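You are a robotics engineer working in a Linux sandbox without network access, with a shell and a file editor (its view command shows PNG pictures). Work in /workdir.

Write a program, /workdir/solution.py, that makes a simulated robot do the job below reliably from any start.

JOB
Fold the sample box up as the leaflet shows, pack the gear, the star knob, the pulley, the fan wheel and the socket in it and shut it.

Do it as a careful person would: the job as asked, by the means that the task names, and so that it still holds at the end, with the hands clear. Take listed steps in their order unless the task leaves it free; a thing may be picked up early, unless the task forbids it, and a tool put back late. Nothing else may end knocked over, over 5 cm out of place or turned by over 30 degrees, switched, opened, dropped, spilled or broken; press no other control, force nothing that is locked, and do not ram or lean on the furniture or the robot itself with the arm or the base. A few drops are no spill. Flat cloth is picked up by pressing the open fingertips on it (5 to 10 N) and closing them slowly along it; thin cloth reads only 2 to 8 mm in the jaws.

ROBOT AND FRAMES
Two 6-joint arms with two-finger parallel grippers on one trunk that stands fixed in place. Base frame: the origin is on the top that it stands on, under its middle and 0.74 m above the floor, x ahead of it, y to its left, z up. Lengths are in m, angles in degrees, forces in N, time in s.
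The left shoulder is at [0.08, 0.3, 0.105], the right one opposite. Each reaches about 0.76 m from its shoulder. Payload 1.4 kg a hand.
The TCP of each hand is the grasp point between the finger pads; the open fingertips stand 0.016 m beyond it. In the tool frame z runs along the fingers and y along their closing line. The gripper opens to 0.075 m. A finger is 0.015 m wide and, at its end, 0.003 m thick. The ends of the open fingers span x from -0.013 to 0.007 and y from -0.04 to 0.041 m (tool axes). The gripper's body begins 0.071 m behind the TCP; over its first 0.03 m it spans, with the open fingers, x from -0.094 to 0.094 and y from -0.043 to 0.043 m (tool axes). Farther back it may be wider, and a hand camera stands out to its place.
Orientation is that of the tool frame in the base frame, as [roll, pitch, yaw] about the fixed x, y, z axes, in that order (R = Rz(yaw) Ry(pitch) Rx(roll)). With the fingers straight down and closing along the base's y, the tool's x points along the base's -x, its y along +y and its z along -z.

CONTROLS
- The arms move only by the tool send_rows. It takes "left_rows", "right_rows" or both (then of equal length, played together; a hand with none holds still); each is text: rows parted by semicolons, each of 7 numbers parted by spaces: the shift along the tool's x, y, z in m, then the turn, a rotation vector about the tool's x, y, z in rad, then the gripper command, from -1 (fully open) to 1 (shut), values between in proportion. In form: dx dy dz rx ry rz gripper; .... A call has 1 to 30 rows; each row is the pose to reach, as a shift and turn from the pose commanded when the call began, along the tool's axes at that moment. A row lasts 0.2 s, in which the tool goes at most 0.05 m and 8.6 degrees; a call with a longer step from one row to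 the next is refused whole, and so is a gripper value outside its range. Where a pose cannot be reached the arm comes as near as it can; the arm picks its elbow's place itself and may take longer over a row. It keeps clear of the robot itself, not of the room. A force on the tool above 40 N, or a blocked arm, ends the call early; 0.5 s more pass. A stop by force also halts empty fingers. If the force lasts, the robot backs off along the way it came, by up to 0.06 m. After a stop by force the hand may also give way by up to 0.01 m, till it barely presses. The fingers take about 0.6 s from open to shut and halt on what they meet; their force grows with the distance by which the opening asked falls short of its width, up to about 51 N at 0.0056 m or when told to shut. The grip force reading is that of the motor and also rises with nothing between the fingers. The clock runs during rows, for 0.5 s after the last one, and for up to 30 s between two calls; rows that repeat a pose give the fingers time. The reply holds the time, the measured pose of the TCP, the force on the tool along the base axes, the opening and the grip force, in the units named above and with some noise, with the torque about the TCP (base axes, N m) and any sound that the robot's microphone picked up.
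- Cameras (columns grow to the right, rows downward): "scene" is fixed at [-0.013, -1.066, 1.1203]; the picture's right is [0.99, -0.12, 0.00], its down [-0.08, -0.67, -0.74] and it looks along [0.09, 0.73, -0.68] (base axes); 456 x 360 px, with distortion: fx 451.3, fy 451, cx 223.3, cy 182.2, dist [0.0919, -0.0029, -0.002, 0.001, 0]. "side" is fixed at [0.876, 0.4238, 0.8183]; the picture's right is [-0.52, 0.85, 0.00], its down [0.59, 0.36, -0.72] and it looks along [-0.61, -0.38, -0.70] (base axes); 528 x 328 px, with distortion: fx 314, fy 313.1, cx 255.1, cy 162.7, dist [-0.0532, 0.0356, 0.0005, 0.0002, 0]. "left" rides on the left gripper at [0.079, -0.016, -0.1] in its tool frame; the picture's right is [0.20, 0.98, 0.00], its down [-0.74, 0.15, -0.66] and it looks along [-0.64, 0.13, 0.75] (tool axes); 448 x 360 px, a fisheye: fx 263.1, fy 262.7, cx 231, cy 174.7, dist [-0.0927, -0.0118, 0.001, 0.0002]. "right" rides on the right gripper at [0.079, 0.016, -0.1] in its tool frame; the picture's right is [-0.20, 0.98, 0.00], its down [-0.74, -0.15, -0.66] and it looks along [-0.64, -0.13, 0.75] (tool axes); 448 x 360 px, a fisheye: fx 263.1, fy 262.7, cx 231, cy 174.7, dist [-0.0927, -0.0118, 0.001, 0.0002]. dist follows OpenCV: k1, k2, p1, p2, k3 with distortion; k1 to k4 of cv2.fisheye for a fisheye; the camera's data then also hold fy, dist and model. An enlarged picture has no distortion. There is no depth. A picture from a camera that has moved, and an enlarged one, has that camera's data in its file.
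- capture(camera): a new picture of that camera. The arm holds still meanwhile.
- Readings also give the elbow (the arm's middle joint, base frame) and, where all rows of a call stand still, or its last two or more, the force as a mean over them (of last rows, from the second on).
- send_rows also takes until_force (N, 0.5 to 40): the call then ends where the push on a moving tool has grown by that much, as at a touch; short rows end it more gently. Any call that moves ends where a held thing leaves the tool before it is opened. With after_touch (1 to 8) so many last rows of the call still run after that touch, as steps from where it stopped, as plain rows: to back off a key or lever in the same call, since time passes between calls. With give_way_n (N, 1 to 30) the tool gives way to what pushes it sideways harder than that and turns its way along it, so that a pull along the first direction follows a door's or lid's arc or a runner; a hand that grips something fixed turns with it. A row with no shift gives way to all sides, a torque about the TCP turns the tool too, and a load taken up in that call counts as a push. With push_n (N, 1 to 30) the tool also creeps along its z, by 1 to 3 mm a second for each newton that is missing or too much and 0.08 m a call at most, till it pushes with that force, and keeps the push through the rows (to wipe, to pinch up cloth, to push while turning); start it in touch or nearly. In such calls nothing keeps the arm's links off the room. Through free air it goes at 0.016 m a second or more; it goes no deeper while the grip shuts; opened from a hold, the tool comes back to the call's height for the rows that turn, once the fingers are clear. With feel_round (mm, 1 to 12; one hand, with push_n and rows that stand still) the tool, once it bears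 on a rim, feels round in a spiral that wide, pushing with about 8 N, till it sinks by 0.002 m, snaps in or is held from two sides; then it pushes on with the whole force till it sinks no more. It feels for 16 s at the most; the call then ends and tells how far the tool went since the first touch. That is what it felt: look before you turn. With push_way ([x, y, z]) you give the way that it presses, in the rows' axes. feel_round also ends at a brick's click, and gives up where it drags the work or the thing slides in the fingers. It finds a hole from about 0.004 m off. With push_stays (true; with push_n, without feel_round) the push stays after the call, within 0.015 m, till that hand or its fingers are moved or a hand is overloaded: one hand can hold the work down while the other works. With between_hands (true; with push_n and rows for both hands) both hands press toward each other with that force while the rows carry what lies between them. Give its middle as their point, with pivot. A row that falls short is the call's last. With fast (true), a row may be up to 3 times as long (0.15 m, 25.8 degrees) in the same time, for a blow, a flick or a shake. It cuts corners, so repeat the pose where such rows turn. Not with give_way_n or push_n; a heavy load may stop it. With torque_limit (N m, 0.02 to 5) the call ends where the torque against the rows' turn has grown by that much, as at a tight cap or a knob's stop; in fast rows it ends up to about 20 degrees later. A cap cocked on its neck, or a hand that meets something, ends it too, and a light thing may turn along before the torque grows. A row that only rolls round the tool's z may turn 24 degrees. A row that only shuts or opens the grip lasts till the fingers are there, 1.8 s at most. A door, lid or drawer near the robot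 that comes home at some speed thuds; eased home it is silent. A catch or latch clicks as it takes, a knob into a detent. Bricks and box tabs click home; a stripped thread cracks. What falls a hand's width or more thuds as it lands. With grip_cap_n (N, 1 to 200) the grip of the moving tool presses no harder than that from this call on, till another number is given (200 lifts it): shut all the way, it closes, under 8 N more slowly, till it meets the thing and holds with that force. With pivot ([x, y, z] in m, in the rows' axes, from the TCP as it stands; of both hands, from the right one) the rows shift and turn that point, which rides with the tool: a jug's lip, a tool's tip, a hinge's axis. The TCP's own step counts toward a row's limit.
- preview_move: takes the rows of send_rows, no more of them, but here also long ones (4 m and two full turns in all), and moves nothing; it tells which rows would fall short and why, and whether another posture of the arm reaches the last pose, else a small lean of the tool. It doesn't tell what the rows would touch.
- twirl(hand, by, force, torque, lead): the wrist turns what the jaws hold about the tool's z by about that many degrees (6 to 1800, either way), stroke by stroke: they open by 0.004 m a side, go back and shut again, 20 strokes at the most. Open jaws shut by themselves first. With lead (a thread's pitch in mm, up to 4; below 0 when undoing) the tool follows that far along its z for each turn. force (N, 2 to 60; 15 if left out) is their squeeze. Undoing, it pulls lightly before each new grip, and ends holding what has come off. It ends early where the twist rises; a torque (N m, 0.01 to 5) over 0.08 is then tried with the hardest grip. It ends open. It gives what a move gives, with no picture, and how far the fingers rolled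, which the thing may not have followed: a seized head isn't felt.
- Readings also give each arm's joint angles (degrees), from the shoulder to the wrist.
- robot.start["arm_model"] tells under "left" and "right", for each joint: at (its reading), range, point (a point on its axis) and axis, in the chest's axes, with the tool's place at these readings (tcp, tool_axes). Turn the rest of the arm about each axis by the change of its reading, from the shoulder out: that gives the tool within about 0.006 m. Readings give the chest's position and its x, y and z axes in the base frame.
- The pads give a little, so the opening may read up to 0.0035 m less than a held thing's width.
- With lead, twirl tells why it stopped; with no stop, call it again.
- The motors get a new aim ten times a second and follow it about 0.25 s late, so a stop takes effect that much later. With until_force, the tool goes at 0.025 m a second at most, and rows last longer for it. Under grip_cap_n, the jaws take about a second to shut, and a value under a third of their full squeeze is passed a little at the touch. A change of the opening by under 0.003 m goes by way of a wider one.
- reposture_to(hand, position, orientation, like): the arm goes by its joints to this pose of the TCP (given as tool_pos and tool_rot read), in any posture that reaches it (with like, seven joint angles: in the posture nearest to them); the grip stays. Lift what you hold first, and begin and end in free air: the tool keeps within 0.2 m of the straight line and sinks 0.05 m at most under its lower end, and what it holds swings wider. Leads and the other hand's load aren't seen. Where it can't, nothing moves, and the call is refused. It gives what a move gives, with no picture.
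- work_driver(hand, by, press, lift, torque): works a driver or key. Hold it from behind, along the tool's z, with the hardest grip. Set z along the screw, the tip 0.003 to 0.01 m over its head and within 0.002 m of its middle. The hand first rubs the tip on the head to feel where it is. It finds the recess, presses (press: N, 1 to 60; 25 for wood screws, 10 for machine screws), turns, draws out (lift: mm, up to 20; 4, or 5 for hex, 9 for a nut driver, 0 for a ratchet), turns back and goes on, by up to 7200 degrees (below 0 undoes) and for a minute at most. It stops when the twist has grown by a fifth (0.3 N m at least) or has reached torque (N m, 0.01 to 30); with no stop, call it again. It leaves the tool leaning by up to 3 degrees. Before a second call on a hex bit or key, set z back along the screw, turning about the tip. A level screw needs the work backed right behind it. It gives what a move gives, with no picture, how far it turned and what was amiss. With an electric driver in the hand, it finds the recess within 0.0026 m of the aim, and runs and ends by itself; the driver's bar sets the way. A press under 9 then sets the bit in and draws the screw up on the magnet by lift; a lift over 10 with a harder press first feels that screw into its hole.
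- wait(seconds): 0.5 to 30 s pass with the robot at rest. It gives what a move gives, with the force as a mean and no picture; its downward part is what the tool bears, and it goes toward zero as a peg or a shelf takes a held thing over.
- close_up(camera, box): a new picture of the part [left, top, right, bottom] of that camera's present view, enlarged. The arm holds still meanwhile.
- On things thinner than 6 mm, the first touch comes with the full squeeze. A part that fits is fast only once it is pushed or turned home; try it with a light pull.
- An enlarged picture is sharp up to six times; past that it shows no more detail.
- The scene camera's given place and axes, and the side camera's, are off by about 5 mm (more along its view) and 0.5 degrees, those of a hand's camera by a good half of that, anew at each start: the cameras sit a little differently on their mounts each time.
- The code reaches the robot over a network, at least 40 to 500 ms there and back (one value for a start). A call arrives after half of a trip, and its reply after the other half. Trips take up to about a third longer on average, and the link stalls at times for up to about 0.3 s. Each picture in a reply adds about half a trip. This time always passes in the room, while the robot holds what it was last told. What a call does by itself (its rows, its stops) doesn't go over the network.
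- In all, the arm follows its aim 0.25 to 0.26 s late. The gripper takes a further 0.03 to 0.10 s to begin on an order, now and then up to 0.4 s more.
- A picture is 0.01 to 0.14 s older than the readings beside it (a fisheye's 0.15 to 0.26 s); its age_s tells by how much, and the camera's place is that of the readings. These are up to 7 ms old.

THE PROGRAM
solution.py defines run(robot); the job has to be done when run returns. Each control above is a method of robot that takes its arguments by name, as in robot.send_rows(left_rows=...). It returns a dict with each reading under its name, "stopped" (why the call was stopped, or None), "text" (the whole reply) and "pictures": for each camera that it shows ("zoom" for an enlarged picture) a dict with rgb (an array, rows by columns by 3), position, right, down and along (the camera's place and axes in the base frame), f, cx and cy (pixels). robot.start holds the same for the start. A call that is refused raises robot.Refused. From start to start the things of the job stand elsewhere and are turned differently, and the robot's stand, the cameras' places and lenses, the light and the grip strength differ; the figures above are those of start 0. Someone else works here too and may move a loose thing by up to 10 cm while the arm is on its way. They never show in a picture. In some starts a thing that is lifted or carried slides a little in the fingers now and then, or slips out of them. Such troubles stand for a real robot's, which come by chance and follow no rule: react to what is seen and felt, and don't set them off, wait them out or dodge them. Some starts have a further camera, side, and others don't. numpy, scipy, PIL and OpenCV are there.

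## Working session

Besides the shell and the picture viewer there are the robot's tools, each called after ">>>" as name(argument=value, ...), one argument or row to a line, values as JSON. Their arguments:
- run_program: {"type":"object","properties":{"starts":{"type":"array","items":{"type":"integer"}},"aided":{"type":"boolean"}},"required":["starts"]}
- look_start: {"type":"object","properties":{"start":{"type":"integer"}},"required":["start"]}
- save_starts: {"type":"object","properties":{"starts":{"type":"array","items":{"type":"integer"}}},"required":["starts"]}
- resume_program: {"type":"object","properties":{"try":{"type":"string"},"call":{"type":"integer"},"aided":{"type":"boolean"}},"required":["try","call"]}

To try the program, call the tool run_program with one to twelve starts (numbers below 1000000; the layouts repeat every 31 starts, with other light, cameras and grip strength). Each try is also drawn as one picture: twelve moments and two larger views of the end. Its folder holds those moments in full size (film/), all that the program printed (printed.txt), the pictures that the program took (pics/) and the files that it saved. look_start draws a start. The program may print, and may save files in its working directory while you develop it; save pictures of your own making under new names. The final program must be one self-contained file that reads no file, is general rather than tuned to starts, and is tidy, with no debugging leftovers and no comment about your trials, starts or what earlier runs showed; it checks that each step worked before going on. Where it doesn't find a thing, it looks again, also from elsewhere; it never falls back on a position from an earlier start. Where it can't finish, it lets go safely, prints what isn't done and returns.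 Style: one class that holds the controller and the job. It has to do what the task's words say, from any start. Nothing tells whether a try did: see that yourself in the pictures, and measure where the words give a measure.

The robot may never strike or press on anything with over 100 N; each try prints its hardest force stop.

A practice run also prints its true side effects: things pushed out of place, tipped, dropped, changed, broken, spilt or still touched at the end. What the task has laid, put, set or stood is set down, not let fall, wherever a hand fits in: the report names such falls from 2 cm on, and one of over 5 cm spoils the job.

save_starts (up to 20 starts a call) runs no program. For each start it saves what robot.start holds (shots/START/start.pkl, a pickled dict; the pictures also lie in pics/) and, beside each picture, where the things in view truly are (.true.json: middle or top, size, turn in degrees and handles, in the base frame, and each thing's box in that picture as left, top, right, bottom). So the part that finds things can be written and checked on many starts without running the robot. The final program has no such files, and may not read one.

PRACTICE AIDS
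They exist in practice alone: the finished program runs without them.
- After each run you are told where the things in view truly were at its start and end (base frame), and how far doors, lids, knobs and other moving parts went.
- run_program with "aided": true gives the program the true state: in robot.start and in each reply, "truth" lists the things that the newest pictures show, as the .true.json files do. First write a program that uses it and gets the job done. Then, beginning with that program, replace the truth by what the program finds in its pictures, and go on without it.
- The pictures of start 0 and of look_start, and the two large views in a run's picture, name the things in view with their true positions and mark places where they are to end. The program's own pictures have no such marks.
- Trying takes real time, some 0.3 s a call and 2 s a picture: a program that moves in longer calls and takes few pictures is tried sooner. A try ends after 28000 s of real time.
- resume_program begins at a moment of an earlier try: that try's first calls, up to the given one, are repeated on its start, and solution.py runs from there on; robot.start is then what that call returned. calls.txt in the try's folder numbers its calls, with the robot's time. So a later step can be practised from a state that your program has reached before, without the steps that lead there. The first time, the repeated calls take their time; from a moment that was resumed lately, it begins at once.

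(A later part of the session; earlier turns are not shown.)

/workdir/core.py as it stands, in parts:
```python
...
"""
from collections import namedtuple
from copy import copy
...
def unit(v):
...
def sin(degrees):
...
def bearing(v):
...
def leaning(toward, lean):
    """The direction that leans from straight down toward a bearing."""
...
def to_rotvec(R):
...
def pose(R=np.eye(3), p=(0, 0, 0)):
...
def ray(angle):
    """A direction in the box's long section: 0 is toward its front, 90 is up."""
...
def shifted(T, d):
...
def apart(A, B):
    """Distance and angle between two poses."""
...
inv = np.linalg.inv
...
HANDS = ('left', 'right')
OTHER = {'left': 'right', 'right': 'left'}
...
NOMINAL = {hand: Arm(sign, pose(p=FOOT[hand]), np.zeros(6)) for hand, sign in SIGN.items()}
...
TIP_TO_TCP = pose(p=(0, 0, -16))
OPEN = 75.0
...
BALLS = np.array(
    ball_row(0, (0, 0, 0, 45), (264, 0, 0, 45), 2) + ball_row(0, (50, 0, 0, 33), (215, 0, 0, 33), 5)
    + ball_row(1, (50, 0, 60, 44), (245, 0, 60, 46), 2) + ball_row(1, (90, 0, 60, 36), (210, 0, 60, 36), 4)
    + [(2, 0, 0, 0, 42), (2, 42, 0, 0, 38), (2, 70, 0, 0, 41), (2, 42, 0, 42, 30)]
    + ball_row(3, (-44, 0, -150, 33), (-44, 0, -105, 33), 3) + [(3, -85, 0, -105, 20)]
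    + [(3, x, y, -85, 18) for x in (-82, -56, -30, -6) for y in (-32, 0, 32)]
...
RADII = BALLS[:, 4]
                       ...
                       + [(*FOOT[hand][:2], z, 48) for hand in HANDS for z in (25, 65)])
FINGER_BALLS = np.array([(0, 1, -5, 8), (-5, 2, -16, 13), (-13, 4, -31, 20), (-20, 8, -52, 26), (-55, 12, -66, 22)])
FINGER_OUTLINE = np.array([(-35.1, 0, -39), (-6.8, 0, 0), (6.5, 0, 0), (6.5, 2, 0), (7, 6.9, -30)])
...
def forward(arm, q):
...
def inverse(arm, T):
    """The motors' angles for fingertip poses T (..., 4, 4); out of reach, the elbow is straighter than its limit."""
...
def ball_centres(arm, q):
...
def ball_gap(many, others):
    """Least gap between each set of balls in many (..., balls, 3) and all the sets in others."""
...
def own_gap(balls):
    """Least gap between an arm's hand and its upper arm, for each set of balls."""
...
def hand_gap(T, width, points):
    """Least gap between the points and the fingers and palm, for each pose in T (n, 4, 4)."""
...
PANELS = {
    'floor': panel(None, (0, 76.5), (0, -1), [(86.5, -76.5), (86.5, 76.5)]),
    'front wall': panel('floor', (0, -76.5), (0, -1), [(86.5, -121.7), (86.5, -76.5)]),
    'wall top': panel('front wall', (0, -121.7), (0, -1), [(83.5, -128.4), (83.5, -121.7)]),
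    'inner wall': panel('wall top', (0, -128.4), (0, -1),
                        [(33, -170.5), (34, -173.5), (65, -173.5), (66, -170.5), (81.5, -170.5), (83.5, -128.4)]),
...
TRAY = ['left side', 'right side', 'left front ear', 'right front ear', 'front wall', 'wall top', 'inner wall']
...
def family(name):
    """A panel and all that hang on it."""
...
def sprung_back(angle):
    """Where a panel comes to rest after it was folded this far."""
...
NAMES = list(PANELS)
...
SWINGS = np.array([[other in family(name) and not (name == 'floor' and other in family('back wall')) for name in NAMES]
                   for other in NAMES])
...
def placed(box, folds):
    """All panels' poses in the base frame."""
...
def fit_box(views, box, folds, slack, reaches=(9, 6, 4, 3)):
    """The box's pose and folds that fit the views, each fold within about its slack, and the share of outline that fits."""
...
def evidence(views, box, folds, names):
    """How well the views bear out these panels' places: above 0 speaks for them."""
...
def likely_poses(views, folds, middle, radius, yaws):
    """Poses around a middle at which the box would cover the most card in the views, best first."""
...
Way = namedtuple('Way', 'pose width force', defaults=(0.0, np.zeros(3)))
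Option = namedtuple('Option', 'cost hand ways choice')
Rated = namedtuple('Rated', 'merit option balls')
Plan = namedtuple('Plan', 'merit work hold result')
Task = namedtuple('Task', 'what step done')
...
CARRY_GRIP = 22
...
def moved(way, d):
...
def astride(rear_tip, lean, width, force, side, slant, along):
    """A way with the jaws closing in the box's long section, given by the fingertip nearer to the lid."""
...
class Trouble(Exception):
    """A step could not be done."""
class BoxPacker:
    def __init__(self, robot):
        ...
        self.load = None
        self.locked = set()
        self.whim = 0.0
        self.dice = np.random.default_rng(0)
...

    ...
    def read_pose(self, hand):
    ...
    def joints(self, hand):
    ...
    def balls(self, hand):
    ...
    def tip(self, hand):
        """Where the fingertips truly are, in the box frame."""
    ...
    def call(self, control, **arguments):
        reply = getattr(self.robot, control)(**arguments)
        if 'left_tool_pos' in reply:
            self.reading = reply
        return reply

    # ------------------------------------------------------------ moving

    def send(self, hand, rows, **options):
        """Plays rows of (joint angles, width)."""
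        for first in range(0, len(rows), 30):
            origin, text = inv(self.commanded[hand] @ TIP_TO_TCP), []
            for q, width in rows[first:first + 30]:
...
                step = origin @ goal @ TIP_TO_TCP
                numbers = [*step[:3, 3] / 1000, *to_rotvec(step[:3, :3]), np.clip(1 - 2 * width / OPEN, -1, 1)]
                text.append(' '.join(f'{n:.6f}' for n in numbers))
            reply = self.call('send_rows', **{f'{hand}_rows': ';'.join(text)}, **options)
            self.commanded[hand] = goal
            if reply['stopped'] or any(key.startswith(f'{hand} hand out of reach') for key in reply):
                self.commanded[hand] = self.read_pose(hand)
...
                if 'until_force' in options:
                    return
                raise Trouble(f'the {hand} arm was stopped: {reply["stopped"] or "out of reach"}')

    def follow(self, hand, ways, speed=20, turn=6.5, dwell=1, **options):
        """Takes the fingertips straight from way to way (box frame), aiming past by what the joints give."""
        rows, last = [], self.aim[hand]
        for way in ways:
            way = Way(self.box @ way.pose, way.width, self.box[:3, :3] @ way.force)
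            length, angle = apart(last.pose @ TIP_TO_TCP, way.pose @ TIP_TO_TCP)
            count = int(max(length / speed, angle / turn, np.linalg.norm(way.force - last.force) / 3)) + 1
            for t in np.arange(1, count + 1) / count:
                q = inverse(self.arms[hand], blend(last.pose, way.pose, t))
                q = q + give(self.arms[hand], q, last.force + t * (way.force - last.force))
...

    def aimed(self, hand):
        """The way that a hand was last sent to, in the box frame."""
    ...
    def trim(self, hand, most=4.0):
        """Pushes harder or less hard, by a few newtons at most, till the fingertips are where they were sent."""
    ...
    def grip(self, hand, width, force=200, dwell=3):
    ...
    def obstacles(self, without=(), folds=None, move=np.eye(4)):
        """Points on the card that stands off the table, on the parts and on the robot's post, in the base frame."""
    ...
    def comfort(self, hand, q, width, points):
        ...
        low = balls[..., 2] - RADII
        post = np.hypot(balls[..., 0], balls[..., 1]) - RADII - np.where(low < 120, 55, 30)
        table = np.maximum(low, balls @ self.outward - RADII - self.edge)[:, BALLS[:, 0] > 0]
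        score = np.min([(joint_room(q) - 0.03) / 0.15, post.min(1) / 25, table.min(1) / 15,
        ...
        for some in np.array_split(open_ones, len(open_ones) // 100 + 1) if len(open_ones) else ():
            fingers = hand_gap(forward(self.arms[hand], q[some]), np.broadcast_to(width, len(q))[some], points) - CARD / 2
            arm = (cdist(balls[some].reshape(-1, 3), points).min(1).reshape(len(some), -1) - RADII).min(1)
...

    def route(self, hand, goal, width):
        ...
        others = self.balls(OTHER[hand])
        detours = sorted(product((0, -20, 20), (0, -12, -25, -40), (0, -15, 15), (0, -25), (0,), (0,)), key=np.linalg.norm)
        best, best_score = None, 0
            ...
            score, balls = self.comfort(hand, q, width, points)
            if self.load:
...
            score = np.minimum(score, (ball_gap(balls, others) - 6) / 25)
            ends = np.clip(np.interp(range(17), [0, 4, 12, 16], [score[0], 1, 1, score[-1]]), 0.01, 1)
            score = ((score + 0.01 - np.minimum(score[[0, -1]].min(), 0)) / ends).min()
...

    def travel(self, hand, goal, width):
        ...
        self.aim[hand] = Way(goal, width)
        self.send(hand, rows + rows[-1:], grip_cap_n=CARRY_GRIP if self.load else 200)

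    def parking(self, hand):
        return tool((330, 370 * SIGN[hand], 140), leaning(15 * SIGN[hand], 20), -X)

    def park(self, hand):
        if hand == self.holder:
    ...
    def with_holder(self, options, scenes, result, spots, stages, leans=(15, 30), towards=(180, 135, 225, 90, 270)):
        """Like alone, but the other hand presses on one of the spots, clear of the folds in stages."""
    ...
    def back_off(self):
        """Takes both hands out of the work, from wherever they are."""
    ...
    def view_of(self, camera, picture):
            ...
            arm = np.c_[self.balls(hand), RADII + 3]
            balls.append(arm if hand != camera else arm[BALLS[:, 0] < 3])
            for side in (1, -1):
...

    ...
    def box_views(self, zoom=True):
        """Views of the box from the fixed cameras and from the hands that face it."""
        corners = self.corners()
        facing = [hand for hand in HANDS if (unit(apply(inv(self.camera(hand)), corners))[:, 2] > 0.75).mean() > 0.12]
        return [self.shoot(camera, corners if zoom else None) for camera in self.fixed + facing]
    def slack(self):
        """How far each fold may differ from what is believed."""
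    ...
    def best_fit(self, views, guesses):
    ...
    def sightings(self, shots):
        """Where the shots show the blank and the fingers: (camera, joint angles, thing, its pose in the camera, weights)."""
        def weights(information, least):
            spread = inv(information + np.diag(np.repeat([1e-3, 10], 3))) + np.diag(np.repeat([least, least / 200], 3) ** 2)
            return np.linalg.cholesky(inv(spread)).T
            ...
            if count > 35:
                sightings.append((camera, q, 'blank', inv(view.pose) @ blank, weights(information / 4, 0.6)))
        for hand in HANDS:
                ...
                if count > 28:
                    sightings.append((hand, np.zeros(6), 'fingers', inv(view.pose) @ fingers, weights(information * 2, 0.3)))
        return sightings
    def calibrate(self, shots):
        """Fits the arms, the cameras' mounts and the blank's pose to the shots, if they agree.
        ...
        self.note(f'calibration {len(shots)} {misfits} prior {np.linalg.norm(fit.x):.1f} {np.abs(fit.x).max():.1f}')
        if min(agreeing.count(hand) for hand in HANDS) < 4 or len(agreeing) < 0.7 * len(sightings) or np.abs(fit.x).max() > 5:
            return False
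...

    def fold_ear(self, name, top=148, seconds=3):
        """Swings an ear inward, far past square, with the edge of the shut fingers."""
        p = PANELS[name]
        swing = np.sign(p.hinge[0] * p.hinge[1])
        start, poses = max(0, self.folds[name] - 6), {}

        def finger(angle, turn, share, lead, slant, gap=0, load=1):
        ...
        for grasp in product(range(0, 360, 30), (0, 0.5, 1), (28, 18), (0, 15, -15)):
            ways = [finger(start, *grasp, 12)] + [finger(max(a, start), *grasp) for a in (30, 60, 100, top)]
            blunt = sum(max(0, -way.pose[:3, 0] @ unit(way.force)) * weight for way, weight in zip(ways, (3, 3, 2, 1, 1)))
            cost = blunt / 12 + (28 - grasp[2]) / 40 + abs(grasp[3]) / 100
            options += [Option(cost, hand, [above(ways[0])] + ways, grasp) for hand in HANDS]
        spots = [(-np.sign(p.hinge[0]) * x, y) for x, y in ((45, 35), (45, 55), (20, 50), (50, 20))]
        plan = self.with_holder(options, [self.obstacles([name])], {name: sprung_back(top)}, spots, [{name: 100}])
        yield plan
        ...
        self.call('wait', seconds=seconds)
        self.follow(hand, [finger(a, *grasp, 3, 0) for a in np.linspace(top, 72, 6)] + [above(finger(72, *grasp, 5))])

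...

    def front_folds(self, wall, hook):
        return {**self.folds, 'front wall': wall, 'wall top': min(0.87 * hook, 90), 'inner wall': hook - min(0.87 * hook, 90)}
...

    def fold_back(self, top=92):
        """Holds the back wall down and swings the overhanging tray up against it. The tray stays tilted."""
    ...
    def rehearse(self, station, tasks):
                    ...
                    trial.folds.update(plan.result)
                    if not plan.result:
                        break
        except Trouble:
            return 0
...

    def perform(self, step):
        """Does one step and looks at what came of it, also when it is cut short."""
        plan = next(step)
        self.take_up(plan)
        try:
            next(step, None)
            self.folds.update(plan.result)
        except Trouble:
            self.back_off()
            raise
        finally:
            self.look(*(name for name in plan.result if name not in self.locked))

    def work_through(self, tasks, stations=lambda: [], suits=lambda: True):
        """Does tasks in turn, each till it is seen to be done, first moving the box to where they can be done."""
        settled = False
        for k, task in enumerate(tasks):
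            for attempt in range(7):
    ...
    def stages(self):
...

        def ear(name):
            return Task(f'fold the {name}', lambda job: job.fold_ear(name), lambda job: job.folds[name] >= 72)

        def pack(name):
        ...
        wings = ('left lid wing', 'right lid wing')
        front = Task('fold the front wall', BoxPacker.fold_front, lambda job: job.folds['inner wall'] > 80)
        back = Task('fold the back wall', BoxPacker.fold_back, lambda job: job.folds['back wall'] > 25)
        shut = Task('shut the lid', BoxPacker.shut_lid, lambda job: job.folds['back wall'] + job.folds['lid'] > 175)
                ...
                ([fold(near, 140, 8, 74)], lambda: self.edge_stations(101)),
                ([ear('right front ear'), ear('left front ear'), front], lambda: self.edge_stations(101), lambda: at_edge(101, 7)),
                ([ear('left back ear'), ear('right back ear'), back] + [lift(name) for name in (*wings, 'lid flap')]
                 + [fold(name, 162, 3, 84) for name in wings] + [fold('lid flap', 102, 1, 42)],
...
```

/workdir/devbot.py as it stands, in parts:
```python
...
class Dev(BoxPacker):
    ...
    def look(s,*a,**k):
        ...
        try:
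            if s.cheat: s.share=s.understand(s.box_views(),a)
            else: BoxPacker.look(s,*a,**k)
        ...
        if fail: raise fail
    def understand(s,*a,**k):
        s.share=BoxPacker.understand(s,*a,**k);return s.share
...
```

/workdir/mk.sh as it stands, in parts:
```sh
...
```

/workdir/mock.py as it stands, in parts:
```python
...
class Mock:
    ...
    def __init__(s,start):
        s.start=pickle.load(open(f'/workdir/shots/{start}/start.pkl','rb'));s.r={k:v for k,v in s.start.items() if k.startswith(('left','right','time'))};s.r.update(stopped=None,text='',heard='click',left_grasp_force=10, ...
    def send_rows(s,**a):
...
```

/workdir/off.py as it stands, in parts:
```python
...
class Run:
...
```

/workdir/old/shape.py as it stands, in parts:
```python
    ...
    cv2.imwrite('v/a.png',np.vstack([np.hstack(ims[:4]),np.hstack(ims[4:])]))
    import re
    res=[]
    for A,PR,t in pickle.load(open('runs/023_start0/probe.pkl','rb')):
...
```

```bash
cd /workdir; cat > pv.py <<'E'
"pv.py run cols scale n... : sheet of the pictures taken at (or first after) these calls"
from off import *
R=Run(sys.argv[1]);ims=[]
for n in map(int,sys.argv[4:]):
    n=min(k for k in R.files if k>=n);im=R.picture(n)['rgb'].copy();cv2.putText(im,str(n),(3,16),0,.55,(255,255,0),2);ims.append(im)
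sc=float(sys.argv[3]);sheet(ims,int(sys.argv[2]),'v/a.png',(int(ims[0].shape[1]*sc),int(ims[0].shape[0]*sc)))
E
python3 pv.py 051_start3 3 1 207 210 213 215 246 248; cat > t22.py <<'E'
from off import *
for name in ('051_start0','051_start12','051_start18'):
    R=Run(name);b=R.bot(17);h='left'
    for n in (15,16):
        print(name,n,R.calls[n]['r']['left_joint angles'])
    q=inverse(NOMINAL[h],b.commanded[h]);print(' now',np.degrees(q),b.read_pose(h)[:3,3])
    B=ball_centres(NOMINAL[h],q);d=np.hypot(B[:,0],B[:,1])-RADII;k=np.argsort(d)[:3];print('  ',[(BALLS[i,0],B[i].round(),d[i].round()) for i in k],'own',own_gap(B[None]))
E
python3 t22.py
```

```text
051_start0 15 [27.1, -4.0, 0.0, 139.3, 25.5, 46.1, 81.1]
051_start0 16 [27.1, -4.0, 0.0, 139.3, 25.5, 46.1, 81.1]
 now [75 -23 149 31 79 86] [48 42 30]
   [(np.float64(3.0), array([-23, 84, 150]), np.float64(65.0)), (np.float64(3.0), array([66, 51, 119]), np.float64(66.0)), (np.float64(3.0), array([-1.0, 88, 148]), np.float64(79.0))] own [103]
051_start12 15 [22.4, -3.7, 0.0, 139.2, 24.8, 46.4, 81.9]
051_start12 16 [22.4, -3.7, 0.0, 139.2, 24.8, 46.4, 81.9]
 now [63 -28 152 30 89 88] [127 61 21]
   [(np.float64(3.0), array([30, 76, 128]), np.float64(59.0)), (np.float64(3.0), array([50, 85, 130]), np.float64(90.0)), (np.float64(3.0), array([62, 91, 130]), np.float64(101.0))] own [89]
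051_start18 15 [22.8, -5.7, 0.0, 140.6, 27.1, 45.7, 79.0]
051_start18 16 [22.8, -5.7, 0.0, 140.6, 27.1, 45.7, 79.0]
 now [73 -26 150 36 86 86] [71 73 13.3]
   [(np.float64(3.0), array([-12.0, 96, 130]), np.float64(75.0)), (np.float64(3.0), array([81, 73, 104]), np.float64(91.0)), (np.float64(3.0), array([9.0, 101, 131]), np.float64(93.0))] own [84]
```

View /workdir/v/a.png

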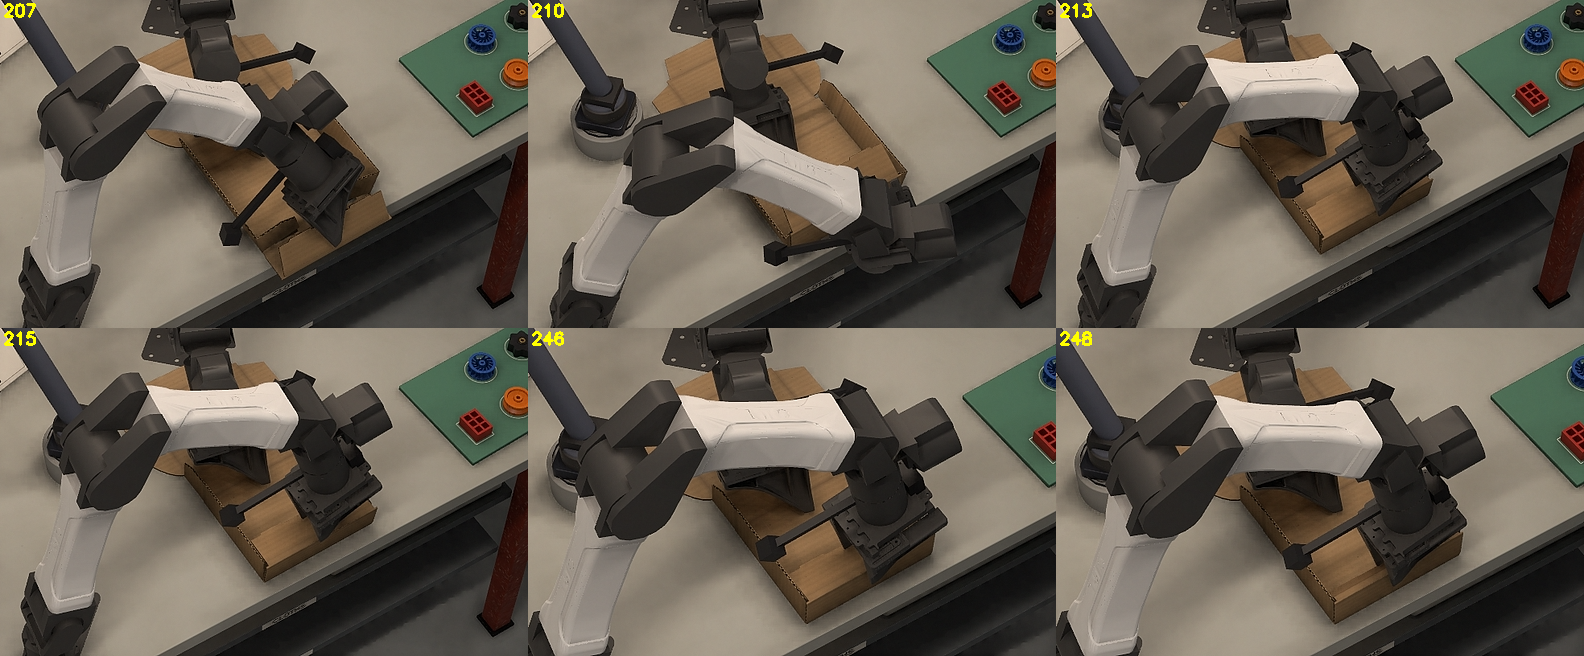

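```bash
cd /workdir; cat > t20.py <<'E'
from off import *
import core
ls=core.least_squares
def spy(*a,**k):
    r=ls(*a,**k);spy.x=r.x;return r
core.least_squares=spy
for name in sys.argv[1:]:
    R=Run(name);b=R.bot(1);b.log=[];T=R.truth(0,60);tb=true_box(T,b.folds)[0]
    ns=R.shots(5,45);k=next(i for i,n in enumerate(ns) if R.calls[n]['camera']=='scene')+2*len(b.fixed);shots=[]
    b.box=R.bot(ns[0]).box
    for n in ns[:k]:
        c=R.calls[n]['camera'];v=R.view(b,n);shots.append((c,b.joints(c) if c in HANDS else None,v))
    print(name,'first',errs(b.box,b.folds,tb,{}));m0=dict(b.mounts);ok=b.calibrate(shots)
    print(ok,errs(b.box,b.folds,tb,{}));x=spy.x;print(x[:24].reshape(2,12),x[24:27]);print(list(m0),x[27:].reshape(-1,6))
E
python3 t20.py 051_start5 051_start2 051_start3
```

```text
051_start5 first box [1.2 6.2] -0.1 
1 calibration 20 [2.8 3.1 2.6 2.0 1.5 1.4 2.1 1.7 2.5 0.8 1.2 1.6 0.8 2.6 1.5 1.4 1.7 5.3 2.5 1.9 5.0 1.8] prior 7.8 5.2 
False box [1.2 6.2] -0.1 
[[1.8 0.8 0.1 0.0 1.0 -0.1 0.1 -0.3 -0.2 -0.0 0.2 -0.5]
 [0.8 0.5 -0.0 0.2 0.3 -0.5 0.3 0.0 -0.3 -1.1 -0.3 0.3]] [-0.0 -0.4 0.0]
['scene', 'right', 'left', 'side'] [[1.0 5.2 -1.0 1.1 -0.0 1.2]
 [0.1 2.1 -1.0 -0.2 -0.3 -0.0]
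 [-0.1 -1.0 -2.8 -1.1 -0.1 -0.1]
 [0.5 1.6 0.7 0.8 0.5 -0.3]]
051_start2 first box [8.9 -13.8] -0.3 
1 calibration 19 [2.9 3.7 2.3 24 2.7 1.2 1.6 1.5 1.3 1.8 1.2 1.2 2.5 1.8 1.7 2.1 1.9 2.2 2.6 2.8 2.8] prior 6.5 3.2 
True box [0.1 -1.9] -0.3 
[[-0.6 1.3 -1.3 -1.7 -0.0 0.3 -1.6 -0.0 -0.1 0.5 -0.2 0.2]
 [-0.7 0.4 0.6 0.3 -0.5 -1.1 0.5 -0.1 -0.2 -1.0 -0.3 -0.3]] [-0.4 0.6 -0.0]
['scene', 'right', 'left', 'side'] [[1.1 0.7 1.1 0.8 0.1 0.2]
 [1.5 1.7 -1.7 0.5 0.2 0.0]
 [-0.3 0.5 -1.1 -0.5 -0.1 -0.2]
 [0.1 3.2 0.3 1.8 0.0 0.7]]
051_start3 first box [9.3 9.6] -0.6 
1 calibration 19 [1.2 1.8 1.9 2.2 5.0 1.6 2.4 1.7 25 1.1 2.8 1.0 1.5 0.6 1.5 2.3 4.0 1.7 2.0 2.2 3.0] prior 5.1 2.3 
True box [-0.4 -2.0] -0.2 
[[0.3 0.7 0.1 0.2 0.1 0.6 0.4 0.2 -0.4 -0.1 -0.2 -0.1]
 [0.4 0.6 1.5 0.8 0.6 0.3 1.1 0.1 -0.6 -0.4 -1.4 0.2]] [-0.5 -0.6 0.1]
['scene', 'right', 'left', 'side'] [[1.8 1.2 -0.4 1.3 -2.3 0.4]
 [-0.7 -0.5 0.3 0.6 -0.8 -0.3]
 [-0.4 -0.6 -0.5 0.9 -0.2 -0.1]
 [-0.3 0.1 0.7 -0.5 0.5 -0.3]]
```

```bash
cd /workdir; cat > t23.py <<'E'
from off import *
np.set_printoptions(formatter={'float_kind':lambda v:'%d'%v},linewidth=220)
def views_of(R,L):
    b=R.bot(state=L['state']);return b,[R.view(b,n) for n in R.shots(L['n'],L['last'])]
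if __name__=='__main__':
  for name in sys.argv[1:]:
    R=Run(name)
    for L in R.looks:
        if len(L['a'])!=1: continue
        b,V=views_of(R,L);nm=L['a'][0];box,folds,_=fit_box(V,b.box,b.folds,{**b.slack(),nm:.1})
        movers=family(nm);E=np.array([[evidence([v],box,{**folds,nm:a},movers) for a in range(0,112,4)] for v in V])
        print(L['last'],nm,'true %d'%L['folds'].get(nm,-1),'exp %d'%b.folds[nm],'best',4*E.sum(0).argmax(),4*E.argmax(1));print('   ',E.sum(0))
        if L['last']==87:
            sheet([draw(v,placed(box,{**folds,nm:80})) for v in V],2,'v/a.png',(800,600))
E
python3 t23.py 051_start3 051_start2
```

```text
63 right side true 24 exp 23 best 20 [20 12 28]
    [-4 3 22 40 67 70 58 29 27 24 18 -6 -15 -15 -19 -33 -30 -46 -46 -47 -46 -44 -45 -45 -40 -51 -45 -45]
84 right side true 80 exp 79 best 84 [ 80  84  84 104]
    [-98 -97 -97 -97 -97 -92 -86 -83 -59 -55 -57 -60 -75 -76 -73 -46 -47 -36 -33 -9 38 52 34 19 16 16 16 0]
105 left side true 22 exp 23 best 24 [56 24 24]
    [2 5 11 27 33 37 40 38 36 8 5 4 2 0 0 -3 -9 -16 -29 -32 -35 -31 -41 -39 -37 -40 -42 -45]
125 left side true 80 exp 79 best 76 [76 80 64 76]
    [-71 -69 -65 -62 -60 -59 -57 -56 -55 -53 -46 -28 -25 -24 -23 -10 30 28 39 54 52 36 30 29 28 27 6 2]
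158 right front ear true 49 exp 84 best 52 [ 0 48 52 76]
    [-9 -9 -6 -5 -5 -4 -3 -4 -2 -3 -3 0 5 6 1 0 0 -1 0 -1 -3 -3 -5 -8 -6 -5 -5 -6]
172 right front ear true 91 exp 84 best 92 [ 0 92 92 92]
    [-11 -11 -8 -8 -9 -9 -8 -8 -8 -7 -8 -9 -8 -6 -7 -6 -6 -7 -8 -6 -7 -6 1 10 0 0 -3 -1]
192 left front ear true 88 exp 84 best 88 [ 88   4 104  88]
    [-18 -15 -14 -14 -12 -11 -10 -8 -9 -9 -9 -12 -13 -14 -13 -11 -10 -10 -10 -8 -7 -2 13 12 8 11 11 6]
63 right side true 24 exp 23 best 20 [20 24 32]
    [-27 -24 -16 0 37 63 51 24 0 -3 -9 -6 -32 -39 -26 -50 -55 -49 -55 -54 -50 -49 -50 -50 -43 -59 -53 -52]
87 right side true 80 exp 79 best 104 [80 80 84 40]
    [-117 -115 -113 -106 -101 -97 -95 -93 -84 -57 -52 -49 -46 -23 -36 -10 -5 -11 7 39 40 38 34 45 46 48 48 27]
108 left side true 23 exp 23 best 16 [16 12 28]
    [1 2 10 61 65 65 63 60 42 29 26 24 21 19 19 21 6 2 -6 -28 -32 -29 -40 -39 -42 -44 -48 -51]
132 left side true 79 exp 79 best 80 [84 84  0 76]
    [-12 -15 -22 -40 -43 -42 -41 -41 -40 -40 -39 -38 -38 -37 -36 -35 -34 -32 -16 39 42 29 -25 -28 -28 -28 -29 -29]
167 right front ear true 93 exp -1 best 92 [92  4 92 92]
    [-10 -13 -18 -18 -16 -15 -13 -13 -12 -12 -12 -12 -12 -12 -13 -11 -10 -9 -8 -6 -1 4 11 24 15 2 9 3]
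186 left front ear true 88 exp 84 best 88 [ 92  88 100  84]
    [-24 -23 -22 -21 -18 -18 -16 -16 -15 -16 -16 -15 -17 -16 -13 -12 -12 -12 -9 -2 0 16 22 21 16 12 9 5]
```

View /workdir/v/a.png

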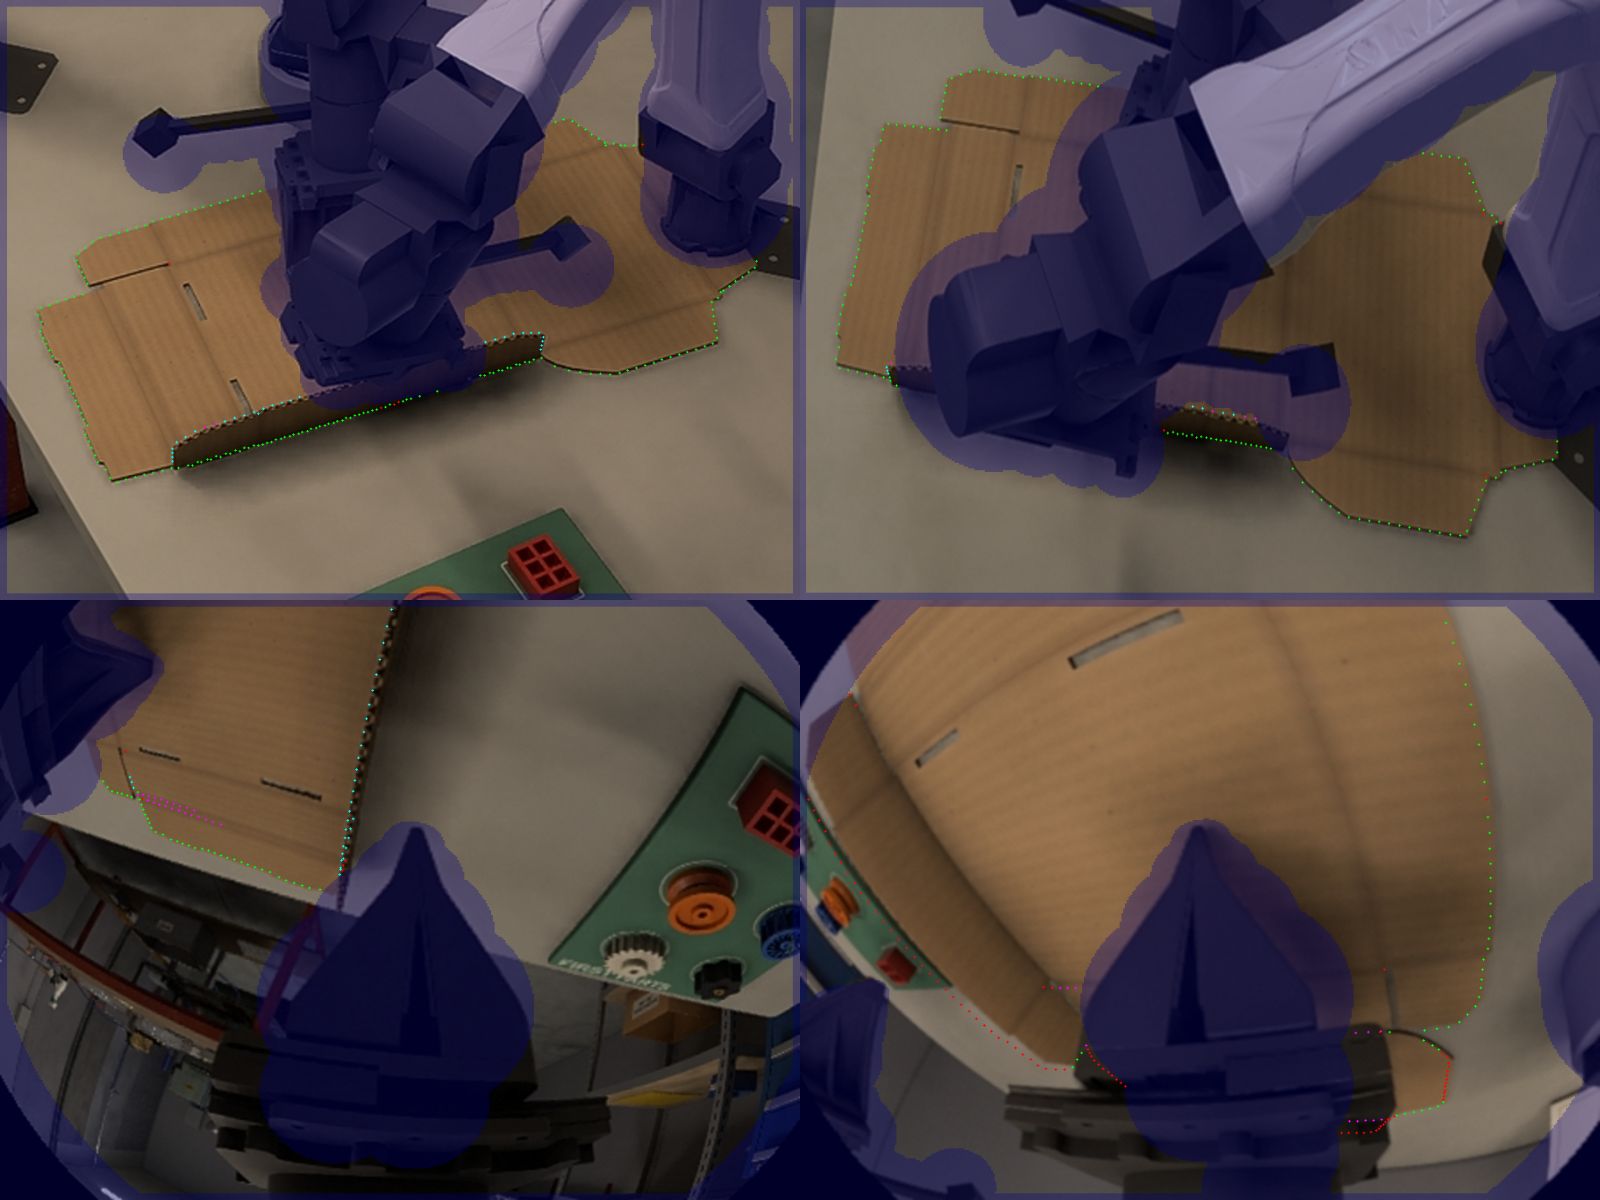

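```bash
cd /workdir; cat > ed.py <<'E'
"edit helpers"
def sub(f,*pairs):
    f=f if '.' in f else __import__('glob').glob(f'/workdir/src/{f}_*.py')[0];s=open(f).read()
    for a,b in zip(pairs[::2],pairs[1::2]):
        assert s.count(a)>=1,(f,a)
        s=s.replace(a,b)
    open(f,'w').write(s)
def cut(f,a,b,new):
    "replace from the text a up to (not including) the text b (None: the end)"
    f=f if '.' in f else __import__('glob').glob(f'/workdir/src/{f}_*.py')[0];s=open(f).read();i=s.index(a);j=s.index(b,i+1) if b else len(s)
    open(f,'w').write(s[:i]+new+s[j:])
E
python3 - <<'E'
from ed import *
sub('a',"from collections import","import re\nfrom collections import",
"(-55, 12, -66, 22)])","(-55, 12, -66, 22), (-12, 22, -80, 24)])")
sub('c',"        if 'left_tool_pos' in reply:\n            self.reading = reply\n","        if 'left_tool_pos' in reply:\n            self.reading = reply\n        self.clicks += str(reply.get('heard')).count('click')\n",
"        self.locked = set()\n","        self.clicks = 0\n        self.locked = set()\n")
cut('c',"    def send(self","    def follow",'''    def send(self, hand, rows, **options):
        """Plays rows of (joint angles, width). A stop leaves both hands commanded to where they stand."""
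        while rows:
            origin, text = inv(self.commanded[hand] @ TIP_TO_TCP), []
            for q, width in rows[:30]:
                goal = forward(NOMINAL[hand], q)
                step = origin @ goal @ TIP_TO_TCP
                numbers = [*step[:3, 3] / 1000, *to_rotvec(step[:3, :3]), np.clip(1 - 2 * width / OPEN, -1, 1)]
                text.append(' '.join(f'{n:.6f}' for n in numbers))
            reply = self.call('send_rows', **{f'{hand}_rows': ';'.join(text)}, **options)
            stop, short = reply['stopped'] or '', any(key.startswith(f'{hand} hand out of reach') for key in reply)
            self.commanded[hand] = self.read_pose(hand) if stop or short else goal
            if stop:
                self.commanded[OTHER[hand]] = self.read_pose(OTHER[hand])
                if self.aim[OTHER[hand]].force.any():
                    self.follow(OTHER[hand], [self.aimed(OTHER[hand])])
            if 'left the tool' in stop and not self.load and not short:
                rows = rows[int((re.findall(r'row (\\d+)', stop) or [30])[0]) - 1:]
            elif stop or short:
                self.aim[hand] = Way(forward(self.arms[hand], self.joints(hand)), width)
                if 'until_force' in options:
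                    return
                raise Trouble(f'the {hand} arm was stopped: {stop or "out of reach"}')
            else:
                rows = rows[30:]

''')
sub('c','''        post = np.hypot(balls[..., 0], balls[..., 1]) - RADII - np.where(low < 120, 55, 30)
''','''        hands, width = forward(self.arms[hand], q), np.broadcast_to(width, len(q))
        post = np.c_[np.hypot(balls[..., 0], balls[..., 1]) - RADII - np.where(low < 120, 55, 30),
                     np.hypot(hands[:, 0, 3], hands[:, 1, 3]) - width / 2 - 65]
''',"hand_gap(forward(self.arms[hand], q[some]), np.broadcast_to(width, len(q))[some], points)","hand_gap(hands[some], width[some], points)",
'''            if self.load:
                score = np.minimum(score, (cdist(forward(self.arms[hand], q)[:, :3, 3] + 12 * Z, points).min(1) - 24) / 12)
            score = np.minimum(score, (ball_gap(balls, others) - 6) / 25)
''','''            tips = forward(self.arms[hand], q)[:, :3, 3]
            if self.load:
                score = np.minimum(score, (cdist(tips + 12 * Z, points).min(1) - 24) / 12)
            score = np.min([score, (ball_gap(balls, others) - 6) / 25, (tips[:, 2] - 12 - width / 5) / 30], 0)
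''',
'''        self.send(hand, rows + rows[-1:], grip_cap_n=CARRY_GRIP if self.load else 200)
''','''        self.send(hand, rows + rows[-1:], grip_cap_n=CARRY_GRIP if self.load else 200)
        if apart(self.commanded[hand], self.read_pose(hand))[0] > 4:
            self.note(f'RESYNC {apart(self.commanded[hand], self.read_pose(hand))}')
            self.commanded[hand] = self.read_pose(hand)
            self.send(hand, rows[-1:] * 2)
''',
"detours = sorted(product((0, -20, 20), (0, -12, -25, -40), (0, -15, 15), (0, -25), (0,), (0,)), key=np.linalg.norm)",
"detours = sorted(product((0, -20, 20), (0, -12, -25, -40), (0, -15, -30, 15), (0, -25), (0,), (0,)), key=np.linalg.norm)")
sub('d',"balls.append(arm if hand != camera else arm[BALLS[:, 0] < 3])","balls.append(arm if hand != camera else arm[(BALLS[:, 0] < 3) | (BALLS[:, 3] > -90)])",
'''        """Views of the box from the fixed cameras and from the hands that face it."""''','''        """Views of the box from the fixed cameras and from the hands that face it. An arm that presses is bent."""''',
"        facing = [hand for hand in HANDS if (unit(","        facing = [hand for hand in HANDS if not self.aim[hand].force.any()\n                  and (unit(",
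'''        def weights(information, least):
            spread = inv(information + np.diag(np.repeat([1e-3, 10], 3))) + np.diag(np.repeat([least, least / 200], 3) ** 2)''',
'''        def weights(information, *least):
            spread = inv(information + np.diag(np.repeat([1e-3, 10], 3))) + np.diag(np.repeat(least, 3) ** 2)''',
"weights(information / 4, 0.6)))","weights(information / 4, 0.6, 0.003 if camera in HANDS else 0.015)))","weights(information * 2, 0.3)","weights(information * 2, 0.3, 0.002)",
"np.abs(fit.x).max() > 5:","np.abs(fit.x).max() > 7:")
cut('d',"    def understand",None,'''    def understand(self, views, outcomes):
        """Fits the box to the views and tells how well. Its folds are one of the outcomes, most likely the first."""
        unsure = outcomes[0] if outcomes else {}
        box, folds, _ = fit_box(views, self.box, self.folds, {**self.slack(), **dict.fromkeys(unsure, 0.1)})
        if unsure:
            movers = [name for name, swings in zip(NAMES, SWINGS[:, np.isin(NAMES, list(unsure))]) if swings.any()]

            def likelihood(outcome):
                surprise = max(abs(outcome[name] - angle) for name, angle in unsure.items())
                return evidence(views, box, {**folds, **outcome}, movers) - min(6, surprise / 3)
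            self.folds = {**self.folds, **max(outcomes, key=likelihood)}
        self.box, self.folds, share = fit_box(views, box, self.folds, self.slack(), (4, 3, 3))
        return share

    def look(self, outcomes=()):
        """Updates the box's pose and folds from new pictures. If it is not where it was, it is searched for."""
        before = self.box, self.folds
        for attempt in range(3):
            if self.understand(self.box_views(), outcomes) > 0.5:
                return
            self.box, self.folds = before
            if attempt:
                for hand in HANDS:
                    self.park(hand)
            views = self.box_views(zoom=False)
            yaws = bearing(self.box[:, 0]) + np.arange(-60, 61, 4)
            self.box = self.best_fit(views, likely_poses(views, self.folds, self.box[:3, 3], 140, yaws))[0]
        raise Trouble('the box is not seen as it should be')
''')
sub('c',"Plan = namedtuple('Plan', 'merit work hold result')","Plan = namedtuple('Plan', 'merit work hold result mishaps', defaults=((),))")
cut('g',"    def perform","    def work_through",'''    def perform(self, step):
        """Does one step and looks at what came of it, also when it is cut short."""
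        plan = next(step)
        self.take_up(plan)
        before = {name: self.folds[name] for name in plan.result}
        others = [{**before, **mishap} for mishap in plan.mishaps] or [
            {name: angle * most / max(plan.result.values()) for name, angle in plan.result.items()} for most in range(0, 112, 3)]
        try:
            next(step, None)
        except Trouble:
            self.back_off()
            self.look([before] + others)
            raise
        self.folds.update(plan.result)
        self.look([] if self.locked >= set(plan.result) else [plan.result, before] + others)

''')
sub('e','''    def fold_ear(self, name, top=148, seconds=3):
        """Swings an ear inward, far past square, with the edge of the shut fingers."""''','''    def fold_ear(self, name, top, seconds=3):
        """Swings an ear inward, past square, with the edge of the shut fingers."""''',
"        start, poses = max(0, self.folds[name] - 6), {}\n","        start, free, poses = max(0, self.folds[name] - 6), sprung_back(top) - 12, {}\n",
"for a in (30, 60, 100, top)]","for a in (30, 60, min(top - 20, 100), top)]",
"[above(ways[0])] + ways, grasp)","[above(ways[0])] + ways + [above(finger(free, *grasp, 5))], grasp)",
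"np.linspace(top, 72, 6)] + [above(finger(72, *grasp, 5))])","np.linspace(top, free, 6)] + [above(finger(free, *grasp, 5))])",
"{name: sprung_back(top)}, spots, [{name: 100}]","{name: sprung_back(top + 6)}, spots, [{name: 100}]")
cut('e',"    def front_folds","    def fold_back",'''    def at_front(self, route, result):
        """The plan for work on the front wall, with the floor held down. route(side, slant, along) gives the ways."""
        options = []
        for grasp in product((1, -1), (0, 15, 30, 40, -15, -30, -40), (0, 20, -20)):
            options += [Option(abs(grasp[1]) / 150 + abs(grasp[2]) / 200, hand, route(*grasp), grasp) for hand in HANDS]
        scene = self.obstacles(family('front wall') + ['left front ear', 'right front ear'])
        return self.with_holder(options, [scene], result, [(0, 50), (35, 50), (-35, 50)], [], leans=(15, 30, 42))

    def crease_front(self, top=118):
        """Takes the overhanging inner wall between the jaws and bends it up, so that it will roll over later."""
        def bending(lean, hook, *grasp, spare=0):
            inner = np.array([0, -114, 3.5 + spare])
            width = max(9, (inner - PANELS['wall top'].hinge - 48.8 * ray(hook)) @ leaning(90, lean + 90) + 1.5 + spare)
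            return astride(inner, lean, width, (spare == 0) * (2.5 * sin(hook) * Y - 4 * Z), *grasp)

        def route(*grasp):
            fork, loose = bending(50, 0, *grasp, spare=7), bending(20, 58, *grasp, spare=4)
            bend = [bending(*stage, *grasp) for stage in ((50, 0), (35, 30), (15, 60), (0, 84), (-15, 104), (90 - top, top))]
            return [moved(fork, 50 * Z - 62 * Y), moved(fork, -62 * Y), fork, *bend,
                    bending(0, 84, *grasp, spare=2), loose, moved(loose, 70 * ray(60))]

        plan = self.at_front(route, {'wall top': 55.0, 'inner wall': 3.0})
        yield plan
        hand, ways = plan.work.hand, plan.work.ways
        self.follow(hand, ways[1:3], grip_cap_n=25)
        self.follow(hand, ways[3:-3], speed=8)
        self.note('bend', hand)
        self.follow(hand, ways[-3:])

    def raise_front(self):
        """Pushes the overhanging front wall up against the ears."""
        def lifting(wall, *grasp, gap=0):
            contact = max(wall, 45)
            inner = PANELS['front wall'].hinge + 45.2 * ray(wall) - 9 * ray(contact) + (4 + gap) * ray(contact - 90)
            return astride(inner, 45, 0, 5.5 * (gap == 0) * ray(contact + 90), *grasp)

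        def route(*grasp):
            near, free = lifting(0, *grasp, gap=10), lifting(42, *grasp, gap=8)
            return ([moved(near, (0, y, z)) for y, z in ((-65, 65), (-55, 25), (-18, 0), (0, 0))]
                    + [lifting(wall, *grasp) for wall in np.linspace(0, 96, 8)] + [free, moved(free, 30 * Z - 45 * Y)])

        plan = self.at_front(route, {'front wall': 48.0})
        yield plan
        hand, ways = plan.work.hand, plan.work.ways
        self.follow(hand, ways[1:4])
        self.follow(hand, ways[4:-2], speed=8)
        self.trim(hand, 2)
        self.note('lift', hand)
        self.follow(hand, ways[-2:], speed=12)

    def roll_front(self, width=33):
        """One finger holds the front wall upright while the other one rolls the inner wall over. Then its tabs are pressed home."""
        rolled = self.folds['wall top'] + self.folds['inner wall'] > 150

        def jaws(y, z, lean, push, press, *grasp):
            return astride(np.array([0, y, z]) + leaning(90, lean + 90) * width, lean, width, push * Y - press * Z, *grasp)

        def route(*grasp):
            stages = [(-140, 52, 45, 0, 0), (-128, 39, 45, 0, 0), (-92, 39, 45, 2.5, 0), (-78, 39, 45, 6, 0), (-78, 39, 32, 5, 1),
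                      (-78, 38, 20, 4, 3), (-78, 37, 8, 3, 4), (-78, 29, 0, 2, 5)]
            return [jaws(*stage, *grasp) for stage in ([(-81, 70, 0, 0, 0)] if rolled else stages) + [(-79, 14, 0, 1, 3), (-79, 6, 0, 0, 0)]]

        plan = self.at_front(route, dict.fromkeys(TRAY, 90.0))
        unrolled = [{'front wall': wall, 'wall top': top, 'inner wall': inner}
                    for wall, top, inner in product((35, 45, 55), (45, 55), (5, 20, 35, 50))]
        yield plan._replace(mishaps=unrolled + [{**plan.result, 'wall top': 72.0, 'inner wall': 106.0}])
        hand, ways, (side, slant, along), clicks = plan.work.hand, plan.work.ways, plan.work.choice, self.clicks
        if not rolled:
            self.follow(hand, ways[1:4], speed=8, grip_cap_n=25)
            self.note('upright', hand)
            for way in ways[4:-2]:
                self.follow(hand, [way], speed=5, turn=4)
                self.note('roll', hand)
            if self.tip(hand)[2, 3] > ways[-3].pose[2, 3] + 7:
                raise Trouble('the inner wall is caught on the ears')
        self.follow(hand, ways[-2:], speed=6)
        self.note('down', hand)
        self.follow(hand, [Way(shifted(ways[-1].pose, -9 * Y))], dwell=5, grip_cap_n=50)
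        self.note('shut', hand)
        self.grip(hand, 30)
        for x in (along, 35, -35):
            press = astride(np.array([0, -72, 48]), 0, 0, -22 * Z, side, slant, x)
            hover = Way(shifted(press.pose, 16 * Z))
            self.follow(hand, [hover._replace(width=self.aim[hand].width), hover, hover])
            self.follow(hand, [Way(press.pose), press], speed=4, dwell=3)
            self.note('press', hand)
            self.follow(hand, [Way(press.pose), Way(shifted(press.pose, 35 * Z))])
            if self.clicks >= clicks + 2:
                self.locked = set(TRAY)
                return
        raise Trouble('the tabs have not clicked home')

''')
sub('g',"""        def ear(name):
            return Task(f'fold the {name}', lambda job: job.fold_ear(name), lambda job: job.folds[name] >= 72)
""","""        def ear(name, top, least):
            return Task(f'fold the {name}', lambda job: job.fold_ear(name, top), lambda job: job.folds[name] >= least)
""",
"        front = Task('fold the front wall', BoxPacker.fold_front, lambda job: job.folds['inner wall'] > 80)\n",
"""        front = [ear('right front ear', 102, 50), ear('left front ear', 102, 50),
                 Task('crease the inner wall', BoxPacker.crease_front, lambda job: job.folds['wall top'] > 35),
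                 Task('raise the front wall', BoxPacker.raise_front, lambda job: job.folds['front wall'] > 32),
                 Task('roll the inner wall home', BoxPacker.roll_front, lambda job: 'inner wall' in job.locked)]
""","[ear('right front ear'), ear('left front ear'), front]","front","[ear('left back ear'), ear('right back ear'), back]","[ear('left back ear', 145, 72), ear('right back ear', 145, 72), back]",
"""                    if not plan.result:
                        break
""","""                    if not plan.result or plan.mishaps:
                        break
""")
sub('devbot.py',"s.share=s.understand(s.box_views(),a)","s.share=s.understand(s.box_views(),a[0] if a else ())")
sub('mock.py',"heard='click'","heard='click, click'")
E
sh mk.sh; python3 mock.py 2 3 2>&1 | cut -c1-150 | grep -v MARK | head -60
```

```text
START 2 [229 63] 39
  plan rs m1.00: l (-1, 0, 28) 
  plan rs m1.00: l (-1, 12, 0, 0) | r (180, 15, 50) [-40 0.0]
  holder r z -11.2 lean 11 F [0.4 1.1 -1.0]
    station [229 63] 39 merit 1.00
  plan ls m1.00: l (1, 0, 28) 
  plan ls m0.78: r (1, 12, 18, -22) | l (135, 15, 0) [40 30]
  holder l z -5.0 lean 13 F [-0.4 -0.6 0.9]
    station [303 -13.4] 45 merit 1.09
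  plan  m0.90: l ('right side', -30, -1, 0) 
  plan rfe m0.79: l (210, 0.5, 28, -15) | r (180, 15, 50) [-45 55]
  holder r z -10.0 lean 11 F [0.4 1.1 -1.0]
  plan lfe m1.00: r (90, 0, 28, 0) | l (135, 15, 0) [45 35]
  holder l z -9.1 lean 12 F [-0.4 -0.6 0.9]
  plan wt iw m0.80: r (-1, 30, 0) | l (180, 30, -95) [0.0 50]
  holder l z -24.5 lean 21 F [-0.4 -0.6 0.9]
  plan fw m0.80: r (-1, 30, 0) | l (0, 0, -50) [0.0 50]
  holder l z -8.6 lean 2 F [-0.4 -0.6 0.9]
  plan ls rs lfe rfe fw wt iw m0.80: r (-1, 30, 0) | l (180, 30, -50) [0.0 50]
  holder l z -19.1 lean 22 F [-0.4 -0.6 0.9]
    station [366 -76] 45 merit 0.28
    station [345 -98] 45 merit 0.33
    station [388 -55] 45 merit 0.28
    station [324 -119] 45 merit 0.00
    station [409 -34] 45 merit 0.48
  plan  m1.00: r ('left side', 0, 1, 0) 
  plan lbe m0.83: r (270, 0, 28, -15) | l (135, 15, -50) [50 20]
  holder l z -15.0 lean 13 F [-0.4 -0.6 0.9]
  plan rbe m0.18: l (60, 0.5, 28, -15) | r (225, 15, -50) [-50 20]
  holder r z -13.1 lean 11 F [0.4 1.1 -1.0]
  plan f bw m0.72: r (62, -1, 42, 0) | l (160, 44, -95) [0.0 110]
  holder l z -38.7 lean 33 F [-0.4 -0.6 0.9]
  plan llw m1.00: l (1, 0, 28) 
  plan rlw m1.00: l (-1, 0, 28) 
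  plan lf m0.81: l (1, 0, 28) 
  plan llw m0.81: r (1, 24, 0, -22) | l (0, 0, 0) [40 195]
  holder l z -6.0 lean 1 F [-0.4 -0.6 0.9]
  plan rlw m1.00: l (-1, 12, 0, 0) | r (135, 15, 50) [-40 195]
  holder r z -14.8 lean 11 F [0.4 1.1 -1.0]
  plan lf m0.85: l (-1, 12, -18, 0) | r (180, 15, -50) [0.0 155]
  holder r z -15.7 lean 10 F [0.4 1.1 -1.0]
    station [310 -25] 0 merit 0.00
    station [310 -25] 40 merit 1.05
  plan  m0.85: r ('front wall', 0, 1, -15) 
  plan  m1.15: l (np.float64(145.0), 12) 
  plan  m1.08: l (np.float64(165.0), 24) 
  plan  m0.98: l (np.float64(65.0), 24) 
  plan  m1.00: l (np.float64(165.0), 24) 
  plan  m1.24: l (np.float64(185.0), 12) 
    station [310 -25] 40 merit 0.00
    station [310 -25] 0 merit 0.80
  plan  m0.60: r ('front wall', -30, 1, -30) 
  plan bw l lf m0.90: l (-1, 15, 0) | r (-1, 0, 0) [0.0 -72]
  holder r z 27.8 lean 39 F [0.4 1.1 -1.0]
DONE
end t 731 calls 275 pics 223 cpu 18
DONE after shut the lid
START 3 [214 42] 62
  plan rs m1.00: l (-1, 0, 28) 
  plan rs m1.00: l (-1, 12, 0, 0) | r (180, 15, 95) [-40 0.0]
```

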